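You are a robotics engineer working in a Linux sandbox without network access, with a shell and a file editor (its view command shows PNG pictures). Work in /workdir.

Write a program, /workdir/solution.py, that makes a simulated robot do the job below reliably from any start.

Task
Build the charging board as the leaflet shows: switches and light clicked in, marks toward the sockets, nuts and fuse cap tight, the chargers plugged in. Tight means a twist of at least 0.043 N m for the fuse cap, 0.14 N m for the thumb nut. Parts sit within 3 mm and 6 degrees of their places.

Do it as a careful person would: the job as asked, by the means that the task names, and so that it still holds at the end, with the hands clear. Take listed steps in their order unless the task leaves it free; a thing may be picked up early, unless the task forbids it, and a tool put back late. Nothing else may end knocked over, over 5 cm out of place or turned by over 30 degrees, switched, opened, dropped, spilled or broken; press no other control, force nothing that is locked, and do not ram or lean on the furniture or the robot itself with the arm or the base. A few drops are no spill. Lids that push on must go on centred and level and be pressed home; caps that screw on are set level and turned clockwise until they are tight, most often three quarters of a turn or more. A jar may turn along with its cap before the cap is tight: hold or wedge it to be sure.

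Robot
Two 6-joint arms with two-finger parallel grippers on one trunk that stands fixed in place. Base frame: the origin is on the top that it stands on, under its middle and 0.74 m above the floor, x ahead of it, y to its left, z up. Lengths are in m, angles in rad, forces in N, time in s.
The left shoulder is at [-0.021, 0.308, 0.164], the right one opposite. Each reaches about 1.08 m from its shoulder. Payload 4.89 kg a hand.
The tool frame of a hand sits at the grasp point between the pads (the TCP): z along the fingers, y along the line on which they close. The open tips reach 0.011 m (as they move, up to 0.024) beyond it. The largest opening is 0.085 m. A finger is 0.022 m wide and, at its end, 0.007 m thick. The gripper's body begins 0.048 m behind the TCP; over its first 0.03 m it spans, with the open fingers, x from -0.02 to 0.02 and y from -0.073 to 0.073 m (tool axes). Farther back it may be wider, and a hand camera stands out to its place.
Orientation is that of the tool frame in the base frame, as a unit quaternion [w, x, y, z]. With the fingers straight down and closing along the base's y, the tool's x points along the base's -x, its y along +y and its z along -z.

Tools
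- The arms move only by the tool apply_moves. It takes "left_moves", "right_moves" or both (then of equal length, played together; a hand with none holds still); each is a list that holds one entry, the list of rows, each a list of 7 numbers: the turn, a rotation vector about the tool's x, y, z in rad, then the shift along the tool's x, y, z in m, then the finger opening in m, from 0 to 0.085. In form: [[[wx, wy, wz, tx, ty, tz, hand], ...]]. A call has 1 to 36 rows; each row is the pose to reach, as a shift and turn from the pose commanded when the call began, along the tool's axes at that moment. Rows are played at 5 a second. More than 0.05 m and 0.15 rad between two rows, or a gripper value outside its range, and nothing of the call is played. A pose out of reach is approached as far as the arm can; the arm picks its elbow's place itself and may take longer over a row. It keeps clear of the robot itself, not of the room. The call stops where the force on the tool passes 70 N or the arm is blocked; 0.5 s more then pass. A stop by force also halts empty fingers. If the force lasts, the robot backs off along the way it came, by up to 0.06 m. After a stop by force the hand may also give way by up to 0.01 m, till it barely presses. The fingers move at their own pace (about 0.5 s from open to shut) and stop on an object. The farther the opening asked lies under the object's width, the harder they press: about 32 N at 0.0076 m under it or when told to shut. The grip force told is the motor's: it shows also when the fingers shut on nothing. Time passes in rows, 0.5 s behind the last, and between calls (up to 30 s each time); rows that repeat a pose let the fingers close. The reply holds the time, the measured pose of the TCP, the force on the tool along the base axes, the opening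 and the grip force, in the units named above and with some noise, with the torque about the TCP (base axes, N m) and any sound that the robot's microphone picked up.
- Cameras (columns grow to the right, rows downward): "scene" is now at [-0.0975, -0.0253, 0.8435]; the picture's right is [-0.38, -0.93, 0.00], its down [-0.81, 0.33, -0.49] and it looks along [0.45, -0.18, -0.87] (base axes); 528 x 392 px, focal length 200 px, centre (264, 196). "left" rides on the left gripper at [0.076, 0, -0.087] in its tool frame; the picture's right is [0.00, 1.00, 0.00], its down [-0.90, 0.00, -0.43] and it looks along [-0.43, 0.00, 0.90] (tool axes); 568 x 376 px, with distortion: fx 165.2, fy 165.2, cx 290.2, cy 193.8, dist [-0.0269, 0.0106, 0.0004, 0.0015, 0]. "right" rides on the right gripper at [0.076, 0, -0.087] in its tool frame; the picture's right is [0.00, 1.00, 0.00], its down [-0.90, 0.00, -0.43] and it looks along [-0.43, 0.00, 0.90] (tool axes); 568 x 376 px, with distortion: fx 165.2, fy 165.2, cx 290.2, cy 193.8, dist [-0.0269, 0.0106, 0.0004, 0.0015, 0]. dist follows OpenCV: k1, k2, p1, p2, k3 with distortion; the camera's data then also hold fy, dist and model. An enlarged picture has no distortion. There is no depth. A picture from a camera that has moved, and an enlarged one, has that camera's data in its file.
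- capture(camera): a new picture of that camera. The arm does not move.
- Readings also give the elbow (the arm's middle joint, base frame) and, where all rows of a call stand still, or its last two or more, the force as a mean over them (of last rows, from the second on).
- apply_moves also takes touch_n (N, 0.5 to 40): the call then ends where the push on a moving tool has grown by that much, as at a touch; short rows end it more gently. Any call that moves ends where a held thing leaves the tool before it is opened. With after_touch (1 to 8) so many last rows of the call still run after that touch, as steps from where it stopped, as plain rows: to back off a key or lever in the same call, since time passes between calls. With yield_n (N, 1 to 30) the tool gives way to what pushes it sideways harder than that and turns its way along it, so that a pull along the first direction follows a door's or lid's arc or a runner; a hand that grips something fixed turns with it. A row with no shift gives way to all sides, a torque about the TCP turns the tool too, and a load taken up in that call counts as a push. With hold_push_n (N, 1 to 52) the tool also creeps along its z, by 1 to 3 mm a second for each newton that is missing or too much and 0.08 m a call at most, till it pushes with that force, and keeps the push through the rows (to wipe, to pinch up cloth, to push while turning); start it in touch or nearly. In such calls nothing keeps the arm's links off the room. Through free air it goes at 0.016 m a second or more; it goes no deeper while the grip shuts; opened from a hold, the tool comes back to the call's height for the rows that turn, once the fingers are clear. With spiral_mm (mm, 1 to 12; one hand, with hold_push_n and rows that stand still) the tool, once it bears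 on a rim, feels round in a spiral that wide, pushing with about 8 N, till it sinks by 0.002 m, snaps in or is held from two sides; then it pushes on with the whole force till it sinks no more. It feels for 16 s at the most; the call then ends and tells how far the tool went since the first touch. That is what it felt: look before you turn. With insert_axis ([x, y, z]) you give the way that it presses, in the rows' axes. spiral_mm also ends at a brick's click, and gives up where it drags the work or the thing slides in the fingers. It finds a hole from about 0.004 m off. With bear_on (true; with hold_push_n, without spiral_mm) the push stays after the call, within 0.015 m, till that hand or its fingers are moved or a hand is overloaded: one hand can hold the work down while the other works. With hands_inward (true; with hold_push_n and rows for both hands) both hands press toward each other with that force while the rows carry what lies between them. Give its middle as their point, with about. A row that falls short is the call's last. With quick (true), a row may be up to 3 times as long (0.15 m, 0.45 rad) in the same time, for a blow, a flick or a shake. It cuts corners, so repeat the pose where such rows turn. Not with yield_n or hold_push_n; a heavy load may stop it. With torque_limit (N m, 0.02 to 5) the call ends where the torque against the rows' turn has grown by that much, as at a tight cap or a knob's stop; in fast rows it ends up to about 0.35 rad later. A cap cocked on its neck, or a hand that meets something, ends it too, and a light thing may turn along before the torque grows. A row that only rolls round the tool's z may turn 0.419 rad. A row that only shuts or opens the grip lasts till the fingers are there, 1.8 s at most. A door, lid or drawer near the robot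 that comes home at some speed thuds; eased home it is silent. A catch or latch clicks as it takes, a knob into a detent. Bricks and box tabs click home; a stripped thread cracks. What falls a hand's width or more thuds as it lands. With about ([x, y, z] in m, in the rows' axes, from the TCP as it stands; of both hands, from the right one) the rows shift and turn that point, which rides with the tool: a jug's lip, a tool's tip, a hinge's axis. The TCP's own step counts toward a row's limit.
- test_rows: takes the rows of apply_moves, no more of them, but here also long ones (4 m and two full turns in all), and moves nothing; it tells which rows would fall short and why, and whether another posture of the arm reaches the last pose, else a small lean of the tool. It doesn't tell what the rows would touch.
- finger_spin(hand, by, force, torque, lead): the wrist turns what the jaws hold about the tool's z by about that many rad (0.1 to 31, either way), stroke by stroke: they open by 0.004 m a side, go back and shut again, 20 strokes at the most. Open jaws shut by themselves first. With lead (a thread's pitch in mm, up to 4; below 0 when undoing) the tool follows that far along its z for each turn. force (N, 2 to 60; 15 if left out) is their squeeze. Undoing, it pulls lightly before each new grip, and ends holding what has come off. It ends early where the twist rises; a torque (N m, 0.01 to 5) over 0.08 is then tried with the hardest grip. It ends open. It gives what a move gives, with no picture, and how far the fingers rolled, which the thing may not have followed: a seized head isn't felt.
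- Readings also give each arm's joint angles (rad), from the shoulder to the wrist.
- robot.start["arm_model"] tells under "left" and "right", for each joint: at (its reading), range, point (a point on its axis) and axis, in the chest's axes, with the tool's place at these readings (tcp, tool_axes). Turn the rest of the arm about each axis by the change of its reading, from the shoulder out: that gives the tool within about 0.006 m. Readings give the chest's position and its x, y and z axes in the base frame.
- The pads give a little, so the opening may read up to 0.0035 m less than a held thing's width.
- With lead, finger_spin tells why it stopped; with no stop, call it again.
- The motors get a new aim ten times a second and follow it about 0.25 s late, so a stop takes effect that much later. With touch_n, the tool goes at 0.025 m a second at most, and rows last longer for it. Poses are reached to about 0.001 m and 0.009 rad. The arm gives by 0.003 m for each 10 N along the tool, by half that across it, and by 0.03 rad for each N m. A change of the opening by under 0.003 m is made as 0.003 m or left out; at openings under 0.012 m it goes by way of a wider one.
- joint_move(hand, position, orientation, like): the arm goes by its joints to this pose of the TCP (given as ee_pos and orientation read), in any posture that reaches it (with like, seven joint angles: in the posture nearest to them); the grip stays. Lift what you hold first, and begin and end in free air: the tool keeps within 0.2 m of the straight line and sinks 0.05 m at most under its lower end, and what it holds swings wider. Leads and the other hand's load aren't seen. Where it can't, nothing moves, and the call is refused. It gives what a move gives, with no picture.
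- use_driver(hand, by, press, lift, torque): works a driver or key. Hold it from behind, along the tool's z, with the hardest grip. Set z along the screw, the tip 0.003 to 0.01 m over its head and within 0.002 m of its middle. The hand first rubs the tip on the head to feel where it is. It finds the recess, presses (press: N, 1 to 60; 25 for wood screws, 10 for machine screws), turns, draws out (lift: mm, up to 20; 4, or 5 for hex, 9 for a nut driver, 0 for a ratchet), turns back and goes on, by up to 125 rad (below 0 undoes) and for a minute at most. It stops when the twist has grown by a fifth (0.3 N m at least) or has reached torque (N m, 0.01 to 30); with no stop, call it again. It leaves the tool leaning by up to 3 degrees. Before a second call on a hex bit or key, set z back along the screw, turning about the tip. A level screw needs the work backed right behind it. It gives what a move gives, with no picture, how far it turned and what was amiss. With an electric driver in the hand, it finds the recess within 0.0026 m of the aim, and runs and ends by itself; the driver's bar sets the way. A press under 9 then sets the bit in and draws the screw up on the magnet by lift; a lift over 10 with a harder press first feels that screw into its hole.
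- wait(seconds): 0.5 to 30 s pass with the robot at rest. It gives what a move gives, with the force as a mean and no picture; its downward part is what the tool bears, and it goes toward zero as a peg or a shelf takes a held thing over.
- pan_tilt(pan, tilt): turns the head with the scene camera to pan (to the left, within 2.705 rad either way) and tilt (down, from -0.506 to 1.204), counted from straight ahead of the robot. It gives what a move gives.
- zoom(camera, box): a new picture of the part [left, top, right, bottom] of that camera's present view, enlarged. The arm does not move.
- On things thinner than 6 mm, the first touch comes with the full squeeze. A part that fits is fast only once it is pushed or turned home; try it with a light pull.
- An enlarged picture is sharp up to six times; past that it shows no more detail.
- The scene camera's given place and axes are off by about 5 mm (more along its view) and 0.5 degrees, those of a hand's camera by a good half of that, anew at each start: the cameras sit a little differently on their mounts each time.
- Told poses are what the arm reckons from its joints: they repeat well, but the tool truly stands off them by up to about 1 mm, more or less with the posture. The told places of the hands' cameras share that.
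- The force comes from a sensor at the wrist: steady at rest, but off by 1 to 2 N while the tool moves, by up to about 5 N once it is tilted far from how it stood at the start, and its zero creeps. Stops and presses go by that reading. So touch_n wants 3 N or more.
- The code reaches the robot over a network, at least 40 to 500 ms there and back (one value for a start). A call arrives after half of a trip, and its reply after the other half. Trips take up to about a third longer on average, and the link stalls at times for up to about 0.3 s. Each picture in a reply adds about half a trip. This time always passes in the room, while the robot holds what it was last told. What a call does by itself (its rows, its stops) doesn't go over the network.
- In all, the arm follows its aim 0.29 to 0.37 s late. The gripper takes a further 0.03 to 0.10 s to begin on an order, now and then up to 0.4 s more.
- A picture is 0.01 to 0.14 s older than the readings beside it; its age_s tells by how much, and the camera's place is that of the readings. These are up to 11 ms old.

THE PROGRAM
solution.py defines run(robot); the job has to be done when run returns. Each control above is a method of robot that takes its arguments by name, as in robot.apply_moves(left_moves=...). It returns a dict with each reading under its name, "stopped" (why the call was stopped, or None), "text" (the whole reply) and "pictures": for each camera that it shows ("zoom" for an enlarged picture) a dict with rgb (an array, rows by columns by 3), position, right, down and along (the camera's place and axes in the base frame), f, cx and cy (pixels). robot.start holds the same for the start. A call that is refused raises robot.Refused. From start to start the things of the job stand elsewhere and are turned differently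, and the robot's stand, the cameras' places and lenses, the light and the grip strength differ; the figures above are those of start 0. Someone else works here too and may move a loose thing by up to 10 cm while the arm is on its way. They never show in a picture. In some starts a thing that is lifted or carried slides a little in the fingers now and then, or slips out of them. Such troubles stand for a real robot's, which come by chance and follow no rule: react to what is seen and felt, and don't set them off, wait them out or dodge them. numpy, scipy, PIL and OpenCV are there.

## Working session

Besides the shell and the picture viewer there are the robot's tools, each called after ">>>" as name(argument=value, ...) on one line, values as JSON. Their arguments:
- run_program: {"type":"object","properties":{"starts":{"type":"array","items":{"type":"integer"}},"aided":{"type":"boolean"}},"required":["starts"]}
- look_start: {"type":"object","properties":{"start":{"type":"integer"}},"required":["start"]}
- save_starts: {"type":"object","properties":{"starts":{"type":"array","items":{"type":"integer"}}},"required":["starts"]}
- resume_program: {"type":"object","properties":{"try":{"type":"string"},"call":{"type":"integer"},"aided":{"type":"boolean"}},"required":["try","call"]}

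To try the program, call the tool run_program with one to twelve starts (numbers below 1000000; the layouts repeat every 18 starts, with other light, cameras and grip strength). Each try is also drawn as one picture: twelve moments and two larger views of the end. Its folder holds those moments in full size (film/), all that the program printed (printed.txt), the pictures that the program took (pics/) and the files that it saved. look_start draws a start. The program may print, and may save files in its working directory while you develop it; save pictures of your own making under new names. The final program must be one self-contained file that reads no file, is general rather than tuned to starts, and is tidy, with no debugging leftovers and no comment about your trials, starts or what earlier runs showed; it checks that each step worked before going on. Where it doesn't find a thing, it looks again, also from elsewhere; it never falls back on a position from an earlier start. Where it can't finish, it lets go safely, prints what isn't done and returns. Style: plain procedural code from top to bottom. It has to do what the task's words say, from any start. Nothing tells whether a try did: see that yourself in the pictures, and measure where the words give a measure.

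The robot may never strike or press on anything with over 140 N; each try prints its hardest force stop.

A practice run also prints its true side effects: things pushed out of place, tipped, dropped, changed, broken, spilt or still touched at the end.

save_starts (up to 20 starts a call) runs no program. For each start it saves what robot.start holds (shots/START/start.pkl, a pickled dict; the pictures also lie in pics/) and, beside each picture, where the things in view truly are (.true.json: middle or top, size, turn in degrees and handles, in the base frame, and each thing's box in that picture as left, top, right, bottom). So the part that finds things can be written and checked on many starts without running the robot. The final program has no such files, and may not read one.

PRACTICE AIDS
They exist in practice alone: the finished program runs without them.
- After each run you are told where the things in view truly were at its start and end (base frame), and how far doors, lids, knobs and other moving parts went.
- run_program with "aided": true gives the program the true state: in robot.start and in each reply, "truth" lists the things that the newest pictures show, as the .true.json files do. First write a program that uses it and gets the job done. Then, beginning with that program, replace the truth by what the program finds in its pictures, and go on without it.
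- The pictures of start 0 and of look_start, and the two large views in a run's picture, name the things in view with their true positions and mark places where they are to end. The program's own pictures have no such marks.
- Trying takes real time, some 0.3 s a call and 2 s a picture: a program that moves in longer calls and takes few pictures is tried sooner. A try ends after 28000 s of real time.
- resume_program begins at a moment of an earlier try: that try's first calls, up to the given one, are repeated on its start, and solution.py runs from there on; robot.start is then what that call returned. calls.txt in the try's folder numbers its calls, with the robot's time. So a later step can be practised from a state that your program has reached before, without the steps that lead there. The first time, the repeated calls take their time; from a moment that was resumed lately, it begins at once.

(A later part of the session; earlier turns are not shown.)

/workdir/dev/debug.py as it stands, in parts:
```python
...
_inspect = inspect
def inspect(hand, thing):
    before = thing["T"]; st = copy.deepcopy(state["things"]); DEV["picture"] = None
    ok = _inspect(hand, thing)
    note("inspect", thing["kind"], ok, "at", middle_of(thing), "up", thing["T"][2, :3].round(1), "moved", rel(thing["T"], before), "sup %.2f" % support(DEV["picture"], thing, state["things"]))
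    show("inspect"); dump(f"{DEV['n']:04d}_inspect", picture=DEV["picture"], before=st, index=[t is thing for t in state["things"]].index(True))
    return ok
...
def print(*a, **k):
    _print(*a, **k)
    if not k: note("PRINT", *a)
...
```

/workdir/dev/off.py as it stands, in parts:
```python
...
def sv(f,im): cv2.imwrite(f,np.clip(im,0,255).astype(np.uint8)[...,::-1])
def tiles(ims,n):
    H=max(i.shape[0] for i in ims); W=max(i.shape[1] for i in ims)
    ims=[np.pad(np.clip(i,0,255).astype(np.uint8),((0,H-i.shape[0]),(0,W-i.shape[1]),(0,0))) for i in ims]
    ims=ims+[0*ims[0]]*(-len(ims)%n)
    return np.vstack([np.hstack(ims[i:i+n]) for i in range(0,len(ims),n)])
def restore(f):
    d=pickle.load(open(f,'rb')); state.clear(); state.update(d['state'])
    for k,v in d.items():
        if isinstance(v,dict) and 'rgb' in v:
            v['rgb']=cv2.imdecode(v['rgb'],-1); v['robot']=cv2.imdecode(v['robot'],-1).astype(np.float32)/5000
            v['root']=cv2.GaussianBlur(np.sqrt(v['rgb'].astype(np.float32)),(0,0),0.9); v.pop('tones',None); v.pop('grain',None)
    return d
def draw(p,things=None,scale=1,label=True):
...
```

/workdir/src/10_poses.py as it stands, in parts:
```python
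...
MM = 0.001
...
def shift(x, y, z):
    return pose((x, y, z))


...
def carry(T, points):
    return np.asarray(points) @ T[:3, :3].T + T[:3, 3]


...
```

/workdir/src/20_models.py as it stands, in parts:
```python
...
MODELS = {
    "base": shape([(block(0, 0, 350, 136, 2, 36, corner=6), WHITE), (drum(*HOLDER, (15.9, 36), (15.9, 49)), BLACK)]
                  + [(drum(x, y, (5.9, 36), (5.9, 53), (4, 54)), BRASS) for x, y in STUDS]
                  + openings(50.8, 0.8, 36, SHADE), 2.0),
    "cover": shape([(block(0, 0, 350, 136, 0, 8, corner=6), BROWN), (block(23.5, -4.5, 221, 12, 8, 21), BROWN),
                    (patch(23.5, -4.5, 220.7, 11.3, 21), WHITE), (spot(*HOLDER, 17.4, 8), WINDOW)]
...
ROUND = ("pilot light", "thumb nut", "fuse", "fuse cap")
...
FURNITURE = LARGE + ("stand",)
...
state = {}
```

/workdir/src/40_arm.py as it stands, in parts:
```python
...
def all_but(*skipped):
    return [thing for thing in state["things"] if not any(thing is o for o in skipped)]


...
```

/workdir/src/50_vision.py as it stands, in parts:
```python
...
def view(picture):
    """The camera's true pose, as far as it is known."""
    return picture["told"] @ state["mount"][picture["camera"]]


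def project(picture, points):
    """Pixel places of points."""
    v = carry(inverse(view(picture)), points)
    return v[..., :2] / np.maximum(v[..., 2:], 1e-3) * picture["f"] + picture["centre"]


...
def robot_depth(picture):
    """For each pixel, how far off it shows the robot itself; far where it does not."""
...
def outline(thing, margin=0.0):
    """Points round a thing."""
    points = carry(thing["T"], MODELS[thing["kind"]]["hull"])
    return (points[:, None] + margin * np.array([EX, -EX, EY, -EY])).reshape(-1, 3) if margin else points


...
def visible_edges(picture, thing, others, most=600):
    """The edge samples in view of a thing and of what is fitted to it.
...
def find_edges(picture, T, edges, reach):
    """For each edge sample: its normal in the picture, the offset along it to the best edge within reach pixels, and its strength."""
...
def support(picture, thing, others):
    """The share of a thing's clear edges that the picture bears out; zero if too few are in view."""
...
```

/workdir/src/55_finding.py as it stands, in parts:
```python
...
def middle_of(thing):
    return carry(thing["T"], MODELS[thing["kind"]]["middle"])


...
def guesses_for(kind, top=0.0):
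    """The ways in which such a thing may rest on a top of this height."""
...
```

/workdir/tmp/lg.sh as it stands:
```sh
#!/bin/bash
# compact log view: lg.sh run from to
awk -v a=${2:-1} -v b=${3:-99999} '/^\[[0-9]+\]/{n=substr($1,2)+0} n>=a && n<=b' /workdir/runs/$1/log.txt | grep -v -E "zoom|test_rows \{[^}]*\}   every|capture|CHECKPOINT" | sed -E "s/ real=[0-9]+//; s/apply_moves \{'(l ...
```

```bash
cd /workdir; grep -h -A1 "sight .*charger" runs/018_start9/log.txt runs/018_start4/log.txt | grep -v "^--" | grep -E "sight|PRINT" | cut -c1-170 | head -50;  W=200 tmp/lg.sh 018_start9 865 912
```

```text
    sight white charger in hand [-0.24 -0.22 -0.  ] rot [ 0.01 -0.07  0.01] sup 0.80 carrier moved [-0.15 -0.01  0.  ] rot [ 0.    0.   -0.07] sup 0.97
    sight white charger in hand [0.16 0.08 0.01] rot [-0.   -0.02 -0.02] sup 0.78 carrier moved [-0.17 -0.21  0.  ] rot [ 0.    0.   -0.01] sup 1.00
    sight black charger in hand [-2.35 -0.1   4.16] rot [ 0.01  1.41 -0.01] sup 0.87 carrier moved [ 2.93 -0.71  0.  ] rot [0.  0.  0.1] sup 0.79
    sight black charger in hand [0.1  0.02 0.01] rot [ 0.01 -0.04  0.02] sup 0.60 
    sight black charger in hand [-0.6  -0.06  0.  ] rot [-0.    0.02 -0.01] sup 0.91 carrier moved [-0.6   1.58  0.  ] rot [0.   0.   0.09] sup 0.63
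    sight black charger in hand [-0.56 -0.09  0.01] rot [-0.02  0.01  0.04] sup 0.91 carrier moved [0.06 0.31 0.  ] rot [ 0.    0.   -0.12] sup 0.62
    sight black charger in hand [-0.48 -0.19  0.  ] rot [-0.02  0.01  0.02] sup 0.89 carrier moved [0. 0. 0.] rot [0. 0. 0.] sup 0.53
    PRINT black charger: the rack is not where it was seen
    sight black charger in hand [-0.16 -0.13  0.  ] rot [-0.01  0.02 -0.02] sup 0.91 carrier moved [0.25 0.16 0.  ] rot [ 0.    0.   -0.01] sup 0.60
    sight black charger in hand [-0.29 -0.28  0.01] rot [-0.03  0.02  0.06] sup 0.87 carrier moved [0.11 0.2  0.  ] rot [ 0.    0.   -0.05] sup 0.62
    sight black charger in hand [-0.74 -0.21  0.01] rot [-0.02  0.02  0.03] sup 0.90 carrier moved [-0.26 -0.21  0.  ] rot [0.   0.   0.07] sup 0.61
    sight black charger in hand [-0.69 -0.21  0.01] rot [-0.03  0.02  0.06] sup 0.88 carrier moved [0. 0. 0.] rot [0. 0. 0.] sup 0.52
    PRINT black charger: the rack is not where it was seen
    sight black charger in hand [-0.59 -0.15  0.  ] rot [-0.    0.02 -0.03] sup 0.92 carrier moved [0. 0. 0.] rot [0. 0. 0.] sup 0.55
    PRINT black charger: the rack is not where it was seen
    sight black charger in hand [-0.36 -0.05 -0.  ] rot [-0.01  0.01  0.05] sup 0.87 carrier moved [0. 0. 0.] rot [0. 0. 0.] sup 0.53
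    PRINT black charger: the rack is not where it was seen
    sight black charger in hand [-0.3  -0.09 -0.  ] rot [0.   0.02 0.04] sup 0.92 carrier moved [ 0.15 -0.2   0.  ] rot [ 0.   0.  -0.1] sup 0.63
    sight black charger in hand [-0.24 -0.12 -0.  ] rot [0.01 0.01 0.01] sup 0.85 carrier moved [-0.37 -0.93  0.  ] rot [0.   0.   0.03] sup 0.61
    sight black charger in hand [-0.78 -0.25  0.  ] rot [-0.02  0.01  0.02] sup 0.89 carrier moved [-0.75  0.12  0.  ] rot [ 0.    0.   -0.05] sup 0.67
    sight black charger in hand [-0.55 -0.08  0.  ] rot [-0.    0.02 -0.03] sup 0.88 carrier moved [0.52 0.05 0.  ] rot [0.   0.   0.13] sup 0.65
    sight black charger in hand [-0.37  0.03  0.  ] rot [ 0.03  0.01 -0.07] sup 0.85 carrier moved [0.28 0.   0.  ] rot [ 0.    0.   -0.06] sup 0.66
    sight black charger in hand [-0.17 -0.02  0.01] rot [ 0.03  0.01 -0.07] sup 0.86 carrier moved [-0.13  0.87  0.  ] rot [0. 0. 0.] sup 0.65
    sight black charger in hand [-1.28 -0.12  3.9 ] rot [-0.01 10.6  -0.  ] sup 0.70 carrier moved [ 0.03 -0.32  0.  ] rot [ 0.    0.   -0.05] sup 0.83
    sight black charger in hand [ 0.27 -0.22  0.01] rot [-0.01 -0.02  0.03] sup 0.63 carrier moved [ 0.   -0.28  0.  ] rot [0.   0.   0.06] sup 0.62
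    sight black charger in hand [-0.04 -0.08  0.  ] rot [-0.    0.01  0.03] sup 0.64 carrier moved [0.62 0.81 0.  ] rot [0.   0.   0.02] sup 0.98
    sight black charger in hand [-0.03  0.06 -0.  ] rot [-0.02 -0.06  0.  ] sup 0.67 carrier moved [ 0.06 -0.16  0.  ] rot [0.   0.   0.02] sup 1.00
    sight white charger in hand [ 0.77 -0.5   0.01] rot [-0.01  0.02 -0.02] sup 0.74 carrier moved [-0.32  0.11  0.  ] rot [ 0.   0.  -0.1] sup 0.98
    sight white charger in hand [ 0.1  -0.7   0.01] rot [-0.01 -0.02 -0.  ] sup 0.72 carrier moved [0.23 0.18 0.  ] rot [ 0.    0.   -0.04] sup 0.97
    sight white charger in hand [ 0.07 -0.02  0.  ] rot [-0.01 -0.02  0.02] sup 0.86 carrier moved [0.06 0.02 0.  ] rot [0.   0.   0.03] sup 0.98
    sight white charger in hand [-0.14 -0.02  0.02] rot [-0.01  0.02 -0.  ] sup 0.78 carrier moved [ 0.   -1.27  0.  ] rot [0.   0.   0.04] sup 1.00
    sight white charger in hand [ 2.53  0.06 16.49] rot [  0.   -15.02  -0.02] sup 0.67 carrier moved [-0.    0.42  0.  ] rot [ 0.    0.   -0.09] sup 0.99
    sight white charger in hand [0.12 0.04 0.  ] rot [0.   0.01 0.  ] sup 0.75 carrier moved [-0.08 -0.24  0.  ] rot [0.   0.   0.04] sup 0.98
    sight white charger in hand [ 0. -0.  0.] rot [0. 0. 0.] sup 0.06 carrier moved [0. 0. 0.] rot [0. 0. 0.] sup 0.70
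    PRINT white charger: the white charger has slipped out
    sight white charger in hand [-0.93 -0.1  15.62] rot [ 0.01  4.19 -0.05] sup 0.96 carrier moved [ 0.92 -1.01  0.  ] rot [0.   0.   0.02] sup 0.77
    sight white charger in hand [-0.03  0.04  0.04] rot [-0.01  0.07 -0.03] sup 0.93 carrier moved [ 0.2  -0.39  0.  ] rot [ 0.    0.   -0.05] sup 0.85
    sight white charger in hand [-0.11  0.02  0.05] rot [-0.01  0.01 -0.03] sup 0.91 carrier moved [-0.23 -0.08  0.  ] rot [0.   0.   0.05] sup 0.84
    sight white charger in hand [-0.25  0.03  0.02] rot [-0.02  0.11  0.02] sup 0.92 carrier moved [0.23 0.31 0.  ] rot [0. 0. 0.] sup 0.85
    sight white charger in hand [-0.02  0.03  0.02] rot [-0.01  0.13  0.02] sup 0.84 carrier moved [ 0.09 -0.22  0.  ] rot [0.   0.   0.02] sup 0.85
    sight black charger in hand [-0.73 -0.14  0.01] rot [-0. -0.  0.] sup 0.86 carrier moved [-0.84  0.    0.  ] rot [0.   0.   0.07] sup 0.74
    sight black charger in hand [-0.02  0.03  0.01] rot [ 0.    0.02 -0.01] sup 0.74 carrier moved [0.54 0.44 0.  ] rot [0.   0.   0.13] sup 0.95
    sight black charger in hand [-0.01 -0.02  0.01] rot [ 0.02  0.   -0.05] sup 0.73 carrier moved [0.06 0.   0.  ] rot [ 0.    0.   -0.06] sup 0.96
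    sight black charger in hand [0.39 0.01 0.04] rot [ 0.01 -0.04 -0.05] sup 0.75 carrier moved [-0.38 -1.41  0.  ] rot [ 0.    0.   -0.11] sup 0.98
    sight black charger in hand [0.06 0.01 0.01] rot [-0.01 -0.01 -0.01] sup 0.74 carrier moved [-0.71  0.57  0.  ] rot [ 0.    0.   -0.27] sup 1.00
    sight black charger in hand [-0.08  0.   -0.  ] rot [-0.01  0.01 -0.03] sup 0.75 carrier moved [ 0.34 -0.08  0.  ] rot [0.   0.   0.05] sup 0.99
[866] t=1893.1 r6} p=[ 0.3761 -0.1413 0.5 ] F=[0.0, -0.3, 0.0] o=0.026 g=0.1 
[868] t=1896.5 l11} p=[0.339 0.0015 0.0981] F=[-0.1, -0.4, -0.1] o=0.0601 g=0.1 
 inspect black charger True at [0.3432 0.0235 0.021 ] up [1. 0. 0.] moved [ 0. -0.08 -1.32] rot [0.13 0. 0. ] sup 0.73
 plan black charger [0.3432 0.0235 0.021 ] 0.7s (left, [0.227, 0.007, 0.03], tilt 45, up then 1, w 44 o 60 cost 3.9)
[871] t=1902.8 l6, touch_n: 5.0} p=[0.3402 0.0042 0.0275] F=[-0.4, -0.9, 0.2] o=0.0601 g=0.1 
[872] t=1904.7 l1} p=[0.3403 0.0042 0.0277] F=[-0.6, -0.9, 0.8] o=0.0441 g=26.3 
 took black charger in hand [-0.09 -0.02 -0.8 ] rot [-0.01 -0. 0.05] sup 0.68 
[875] t=1910.7 l21} p=[0.2228 0.0119 0.1267] F=[-0.7, 0.1, -0.9] o=0.0441 g=26.4 
 sight black charger in hand [-2.35 -0.1 4.16] rot [ 0.01 1.41 -0.01] sup 0.87 carrier moved [ 2.93 -0.71 0. ] rot [0. 0. 0.1] sup 0.79
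[877] t=1915.9 l6, touch_n: 3.0} p=[0.218 0.0172 0.0568] F=[-1.0, -0.5, 0.8] o=0.0441 g=26.7 TOUCH row 6
 off [-0.72 0.11 -0.33] rot [ 0.11 0.07 -0.02]
[878] t=1917.2 l1} p=[0.218 0.0172 0.0568] F=[-1.3, -0.3, 0.1] o=0.0561 g=0.1 
[879] t=1918.8 l3} p=[0.2178 0.0176 0.1022] F=[-1.4, -0.2, -0.9] o=0.0561 g=0.0 
 plan black charger [0.2251 0.01 0.0359] 0.1s (left, FINAL, tilt 0, up then 1, w 44 o 60 cost 6.3)
[881] t=1921.7 l8} p=[0.2252 0.0097 0.1037] F=[-1.1, -0.6, -0.7] o=0.0601 g=0.0 
 inspect black charger False at [0.2251 0.01 0.0359] up [0. 0. 1.] moved [0. 0. 0.] rot [0. 0. 0.] sup 0.35
 PRINT black charger: the black charger is not where it was seen
 plan black charger [ 0.1265 -0.0517 0.021 ] 1.2s (left, [0.3, 0.08, 0.021], tilt 0, up then 0, w 44 o 60 cost 2.0)
[884] t=1926.5 l5} p=[ 0.1238 -0.0428 0.097 ] F=[-1.0, -0.6, -0.4] o=0.0601 g=0.1 
 inspect black charger True at [ 0.1265 -0.0496 0.021 ] up [1. 0. 0.] moved [-0. 0.72 1.97] rot [0.49 0. 0. ] sup 0.58
 plan black charger [ 0.1265 -0.0496 0.021 ] 1.2s (left, [0.3, 0.08, 0.021], tilt 0, up then 0, w 44 o 60 cost 1.7)
[887] t=1933.2 l6, touch_n: 5.0} p=[ 0.1239 -0.0397 0.0266] F=[-1.4, -0.3, -0.3] o=0.0601 g=0.0 
[888] t=1935.2 l1} p=[ 0.1238 -0.0397 0.0269] F=[-1.4, -0.8, 0.0] o=0.0441 g=26.6 
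 took black charger in hand [-0.8 -0.27 -0.22] rot [ 0.01 -0.02 0. ] sup 0.62 
[891] t=1939.4 l12} p=[0.289 0.093 0.1064] F=[-1.4, -0.9, -0.7] o=0.0441 g=26.9 
 sight black charger in hand [0.1 0.02 0.01] rot [ 0.01 -0.04 0.02] sup 0.60 
[893] t=1944.6 l7, touch_n: 3.0} p=[0.2887 0.0914 0.0268] F=[-1.6, -0.4, 0.7] o=0.0441 g=26.5 TOUCH row 7
 off [-0.08 -0.19 -0.65] rot [-0.05 -0.01 -0.09]
[894] t=1945.9 l1} p=[0.2887 0.0913 0.0267] F=[-1.3, -0.5, 0.4] o=0.0561 g=0.1 
[895] t=1947.5 l3} p=[0.2886 0.0916 0.0717] F=[-0.8, -0.2, -0.5] o=0.0561 g=0.0 
 plan black charger [0.2958 0.0842 0.021 ] 0.5s (right, [0.211, 0.022, 0.03], tilt 38, up then 1, w 44 o 60 cost 9.2)
[897] t=1952.4 l15} p=[0.0266 0.1384 0.4999] F=[-0.8, -0.9, -0.7] o=0.0561 g=0.0 
[899] t=1957.5 r19} p=[0.2823 0.0986 0.0971] F=[-0.8, 2.5, -0.9] o=0.0601 g=0.1 
 inspect black charger True at [0.2966 0.081 0.021 ] up [1. 0. 0.] moved [-0. -1.64 -2.8 ] rot [0.13 0. 0. ] sup 0.76
 plan black charger [0.2966 0.081 0.021 ] 0.5s (right, [0.197, 0.036, 0.03], tilt 45, up then 1, w 44 o 60 cost 3.7)
[902] t=1963.7 r7, touch_n: 5.0} p=[0.2832 0.0971 0.0279] F=[-1.5, 2.8, -1.0] o=0.0601 g=0.0 
[903] t=1965.7 r1} p=[0.2831 0.0971 0.0282] F=[-1.7, 3.1, -1.1] o=0.0441 g=26.7 
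 took black charger in hand [-0.8 -1.15 0.56] rot [ 0.01 0.01 -0.02] sup 0.92 
[906] t=1972.5 r25} p=[0.1915 0.0333 0.1262] F=[1.2, 2.1, 0.5] o=0.0441 g=26.6 
 sight black charger in hand [-0.6 -0.06 0. ] rot [-0. 0.02 -0.01] sup 0.91 carrier moved [-0.6 1.58 0. ] rot [0. 0. 0.09] sup 0.63
[908] t=1976.2 r6, touch_n: 3.0} p=[0.1907 0.0294 0.0891] F=[1.2, 2.4, 2.1] o=0.0441 g=26.5 TOUCH row 4
 off [-0.15 1.04 33.11] rot [0.01 0.21 0.08]
 PRINT black charger: the resting place is taken
[910] t=1981.7 r21} p=[0.2817 0.0956 0.1077] F=[-1.4, 2.8, -1.8] o=0.0441 g=27.0 
[911] t=1986.3 r7, touch_n: 3.0} p=[0.282 0.0956 0.0287] F=[-1.0, 3.3, -0.2] o=0.0441 g=26.6 TOUCH row 7
 off [-104.45 43.96 -9.3 ] rot [ 69.07 -69.46 69.13]
[912] t=1987.6 r1} p=[0.282 0.0955 0.0286] F=[-1.2, 3.3, -1.3] o=0.0561 g=0.1 
```

```bash
cd /workdir; cp -r src tmp/src_018; cat > tmp/t21.py <<'EOF'
# inspect benchmark against truth; args: stride offset mode(plain|wrong)
exec(open('/workdir/dev/off.py').read())
import os
cv2.setNumThreads(1)
stride,off,mode=int(sys.argv[1]),int(sys.argv[2]),sys.argv[3]
fs=sys.argv[4:] or sorted(glob.glob(os.environ.get('G','runs/018*')+'/*inspect.pkl'))
def true_yaw(t):
    R=t['T'][:3,:3]; return np.degrees(np.arctan2(R[1,0],R[0,0]) if abs(R[2,2])>.9 else np.arctan2(-R[1,2],-R[0,2]))
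seen=set(); bad=[]; n=0; T=0; rng=np.random.default_rng(0); ims=[]
for f in fs[off::stride]:
    d=restore(f)
    if 'index' not in d: continue
    p=d['picture']; k=d['index']
    if len(d['before'])!=len(state['things']): continue
    state['things']=d['before']; th=state['things'][k]; th=th.get('on',th); p['robot']=robot_depth(p)
    key=(f[:16],th['kind'],tuple((middle_of(th)/0.01).round()),tuple((view(p)[:3,3]/0.02).round()))
    if key in seen: continue
    seen.add(key)
    name={'base':'charging board base','socket':'socket module','cover':'board cover','white charger':'phone charger','black charger':'phone charger'}.get(th['kind'],th['kind'])
    c=[x for x in d['truth'] if x['name']==name]
    x=min(c,key=lambda x:np.linalg.norm(x['centre']-middle_of(th))) if c else None
    if not c: continue
    dist=np.linalg.norm(x['centre']-middle_of(th))
    if mode=='wrong' and th['kind'] not in FURNITURE:
        g=guesses_for(th['kind']); g=g[rng.integers(len(g))]; th['T']=shift(*((middle_of(th)-middle_of(g))[:2]+rng.normal(size=2)*.005),0)@g['T']
    take=lambda *a:p
    t=time.process_time(); ok=inspect(p['camera'],th); T+=time.process_time()-t; n+=1
    x=min(c,key=lambda x:np.linalg.norm(x['centre']-middle_of(th)))
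    err=np.linalg.norm(x['centre']-middle_of(th)); tilt=np.degrees(np.arccos(th['T'][2,2].clip(-1,1))); dy=(true_yaw(th)-x['yaw']+180)%360-180
    good=ok and err<0.0035 and abs(tilt-x['tilt'])<5 and (th['kind'] in ROUND and x['tilt']==0 or abs(dy)<3 or x['tilt']>5 and abs(abs(dy)-180)<3 and 0)
    if (dist<0.02 and not good) or (ok and not good):
        print(f,th['kind'],ok,'dist %.0f err %.1f tilt %.0f/%d dyaw %.0f'%(dist*1e3,err*1e3,tilt,x['tilt'],dy),'sup %.2f'%support(p,th,all_but(th)),flush=True); bad.append(f); ims.append(draw(p,label=False))
print('n',n,'bad',len(bad),'cpu %.2f'%(T/max(n,1)))
if ims: sv(f'tmp/a{off}.png',tiles([cv2.resize(i,None,fx=.7,fy=.7,interpolation=cv2.INTER_AREA) for i in ims[:20]],4))
EOF
export OMP_NUM_THREADS=1 OPENBLAS_NUM_THREADS=1; python tmp/t21.py 2 0 plain > tmp/o0.txt 2>&1 & python tmp/t21.py 2 1 plain > tmp/o1.txt 2>&1; wait; cat tmp/o0.txt tmp/o1.txt
```

```text
runs/018_start0/0252_inspect.pkl small switch True dist 0 err 0.9 tilt 90/90 dyaw 155 sup 0.87
runs/018_start0/0299_inspect.pkl small switch True dist 3 err 0.9 tilt 90/90 dyaw 155 sup 0.92
runs/018_start0/0332_inspect.pkl small switch True dist 3 err 0.5 tilt 90/90 dyaw 155 sup 0.96
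runs/018_start0/0338_inspect.pkl small switch True dist 0 err 0.4 tilt 90/90 dyaw 155 sup 0.97
runs/018_start0/0426_inspect.pkl pilot light True dist 4 err 0.7 tilt 90/90 dyaw 91 sup 1.00
runs/018_start0/0586_inspect.pkl cover True dist 64 err 60.2 tilt 0/0 dyaw 0 sup 0.64
runs/018_start0/0616_inspect.pkl cover True dist 60 err 60.8 tilt 0/0 dyaw 0 sup 0.62
runs/018_start0/0637_inspect.pkl cover True dist 45 err 14.4 tilt 0/0 dyaw -0 sup 0.69
runs/018_start0/0792_inspect.pkl thumb nut True dist 252 err 251.2 tilt 90/0 dyaw -12 sup 0.61
runs/018_start4/0148_inspect.pkl small switch True dist 1 err 0.7 tilt 90/90 dyaw 155 sup 0.91
runs/018_start4/0195_inspect.pkl small switch True dist 1 err 0.6 tilt 90/90 dyaw 155 sup 0.94
runs/018_start4/0226_inspect.pkl small switch True dist 1 err 0.9 tilt 90/90 dyaw 155 sup 0.88
runs/018_start4/0245_inspect.pkl small switch False dist 0 err 0.1 tilt 90/90 dyaw 155 sup 0.82
runs/018_start4/0254_inspect.pkl small switch False dist 1 err 0.5 tilt 90/90 dyaw 155 sup 0.37
runs/018_start4/0286_inspect.pkl small switch True dist 1 err 0.5 tilt 90/90 dyaw 155 sup 0.91
runs/018_start4/0638_inspect.pkl fuse True dist 20 err 3.7 tilt 0/90 dyaw 100 sup 0.81
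runs/018_start4/0649_inspect.pkl fuse True dist 4 err 4.2 tilt 0/90 dyaw 88 sup 0.77
runs/018_start4/0665_inspect.pkl fuse True dist 6 err 4.0 tilt 0/90 dyaw 100 sup 0.77
runs/018_start4/0724_inspect.pkl fuse True dist 5 err 4.4 tilt 0/90 dyaw 96 sup 0.71
runs/018_start9/0145_inspect.pkl small switch True dist 1 err 0.4 tilt 90/90 dyaw 155 sup 0.89
runs/018_start9/0166_inspect.pkl small switch False dist 1 err 0.6 tilt 90/90 dyaw 154 sup 0.41
runs/018_start9/0182_inspect.pkl small switch False dist 1 err 1.0 tilt 90/90 dyaw 155 sup 0.75
runs/018_start9/0207_inspect.pkl small switch True dist 1 err 0.8 tilt 90/90 dyaw 156 sup 0.85
runs/018_start9/0239_inspect.pkl small switch True dist 2 err 2.4 tilt 88/90 dyaw 156 sup 0.86
runs/018_start9/0273_inspect.pkl small switch True dist 1 err 0.5 tilt 90/90 dyaw 162 sup 0.90
runs/018_start9/0373_inspect.pkl small switch True dist 13 err 0.8 tilt 90/90 dyaw 30 sup 0.94
n 70 bad 26 cpu 0.34
runs/018_start0/0265_inspect.pkl small switch True dist 1 err 1.3 tilt 90/90 dyaw 154 sup 0.89
runs/018_start0/0335_inspect.pkl small switch True dist 1 err 0.4 tilt 90/90 dyaw 155 sup 0.96
runs/018_start0/0601_inspect.pkl cover True dist 60 err 60.8 tilt 0/0 dyaw 0 sup 0.61
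runs/018_start0/0819_inspect.pkl thumb nut False dist 1 err 0.6 tilt 0/0 dyaw -131 sup 0.48
runs/018_start0/0834_inspect.pkl thumb nut True dist 249 err 250.7 tilt 90/0 dyaw -16 sup 0.59
runs/018_start0/0843_inspect.pkl thumb nut True dist 253 err 250.5 tilt 90/0 dyaw -10 sup 0.55
runs/018_start4/0161_inspect.pkl small switch True dist 1 err 0.4 tilt 90/90 dyaw 155 sup 0.89
runs/018_start4/0192_inspect.pkl small switch False dist 1 err 0.8 tilt 90/90 dyaw 155 sup 0.46
runs/018_start4/0239_inspect.pkl small switch False dist 1 err 0.6 tilt 90/90 dyaw 154 sup 0.39
runs/018_start4/0257_inspect.pkl small switch False dist 1 err 1.3 tilt 90/90 dyaw 155 sup 0.36
runs/018_start4/0641_inspect.pkl fuse True dist 4 err 4.1 tilt 0/90 dyaw 88 sup 0.75
runs/018_start4/0657_inspect.pkl fuse True dist 4 err 5.5 tilt 0/90 dyaw 88 sup 0.83
runs/018_start4/0673_inspect.pkl fuse True dist 4 err 4.2 tilt 0/90 dyaw 88 sup 0.67
runs/018_start4/0716_inspect.pkl fuse True dist 4 err 4.5 tilt 0/90 dyaw 108 sup 0.68
runs/018_start4/0797_inspect.pkl white charger True dist 530 err 532.3 tilt 90/78 dyaw 113 sup 1.00
runs/018_start4/0838_inspect.pkl black charger True dist 261 err 261.6 tilt 90/75 dyaw 90 sup 0.74
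runs/018_start4/0869_inspect.pkl black charger True dist 520 err 521.9 tilt 90/75 dyaw 169 sup 0.79
runs/018_start9/0153_inspect.pkl small switch True dist 1 err 0.8 tilt 90/90 dyaw 155 sup 0.79
runs/018_start9/0169_inspect.pkl small switch True dist 1 err 0.5 tilt 90/90 dyaw 155 sup 0.83
runs/018_start9/0185_inspect.pkl small switch True dist 2 err 0.6 tilt 90/90 dyaw 155 sup 0.86
runs/018_start9/0204_inspect.pkl small switch True dist 6 err 0.9 tilt 90/90 dyaw 156 sup 0.94
runs/018_start9/0223_inspect.pkl small switch True dist 1 err 0.8 tilt 90/90 dyaw 156 sup 0.80
runs/018_start9/0307_inspect.pkl small switch False dist 2 err 2.0 tilt 90/90 dyaw 26 sup 0.18
runs/018_start9/0316_inspect.pkl small switch True dist 15 err 0.4 tilt 90/90 dyaw 155 sup 0.96
runs/018_start9/0322_inspect.pkl small switch False dist 1 err 1.1 tilt 90/90 dyaw 30 sup 0.35
runs/018_start9/0361_inspect.pkl small switch True dist 13 err 0.7 tilt 90/90 dyaw 30 sup 0.95
runs/018_start9/0370_inspect.pkl small switch False dist 1 err 0.6 tilt 90/90 dyaw 154 sup 0.13
n 74 bad 27 cpu 0.37
```

```bash
cd /workdir; cat >> dev/off.py <<'EOF'
def draw_support(p,thing,scale=1):
    im=cv2.resize(np.clip(p['rgb'],0,255).astype(np.uint8),None,fx=scale,fy=scale,interpolation=cv2.INTER_CUBIC)
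    edges=visible_edges(p,thing,all_but(thing)); clear=np.linalg.norm(edges[2],axis=1)>2.5
    if not len(clear): return im
    sc=p["f"]/np.linalg.norm(thing["T"][:3,3]-view(p)[:3,3]); allowed=max(1.0,max(0.5*MM,0.007*MODELS[thing["kind"]]["radius"])*sc)
    _,o,s=find_edges(p,thing['T'],edges,np.ceil(2*allowed))
    for (u,v),c,a,b in zip(project(p,carry(thing['T'],edges[0])),clear,o,s):
        col=(120,120,255) if not c else (0,255,0) if abs(a)<allowed and b>0.2 else (255,255,0) if b>0.2 else (255,0,0)
        cv2.circle(im,(int(round((u+.5)*scale-.5)),int(round((v+.5)*scale-.5))),1,col,-1)
    return im
def crop(im,p,thing,scale=1,m=25):
    px=project(p,outline(thing))*scale; a=np.maximum(px.min(0)-m,0).astype(int); b=(px.max(0)+m).astype(int); return im[a[1]:b[1],a[0]:b[0]]
EOF
cat > tmp/t22.py <<'EOF'
exec(open('/workdir/dev/off.py').read())
import re
ims=[]
fs=[]
for run in sorted(glob.glob('runs/018_*')):
    n=0
    for l in open(run+'/log.txt'):
        m=re.match(r'\[(\d+)\]',l)
        if m: n=int(m[1])
        m=re.match(r'\s+inspect (.*) True .* sup ([\d.]+)',l)
        if m and sys.argv[1] in m[1] and float(m[2])<float(sys.argv[2]): fs.append(f'{run}/{n:04d}_inspect.pkl')
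print(len(fs))
for f in fs[::max(len(fs)//12,1)][:12]:
    d=restore(f); p=d['picture']; th=state['things'][d['index']]
    im=crop(draw_support(p,th,2),p,th,2); ims.append(cv2.resize(im,None,fx=420/max(im.shape),fy=420/max(im.shape)))
sv('tmp/a.png',tiles(ims,4))
EOF
python tmp/t22.py charger 0.85
```

```text
24
```

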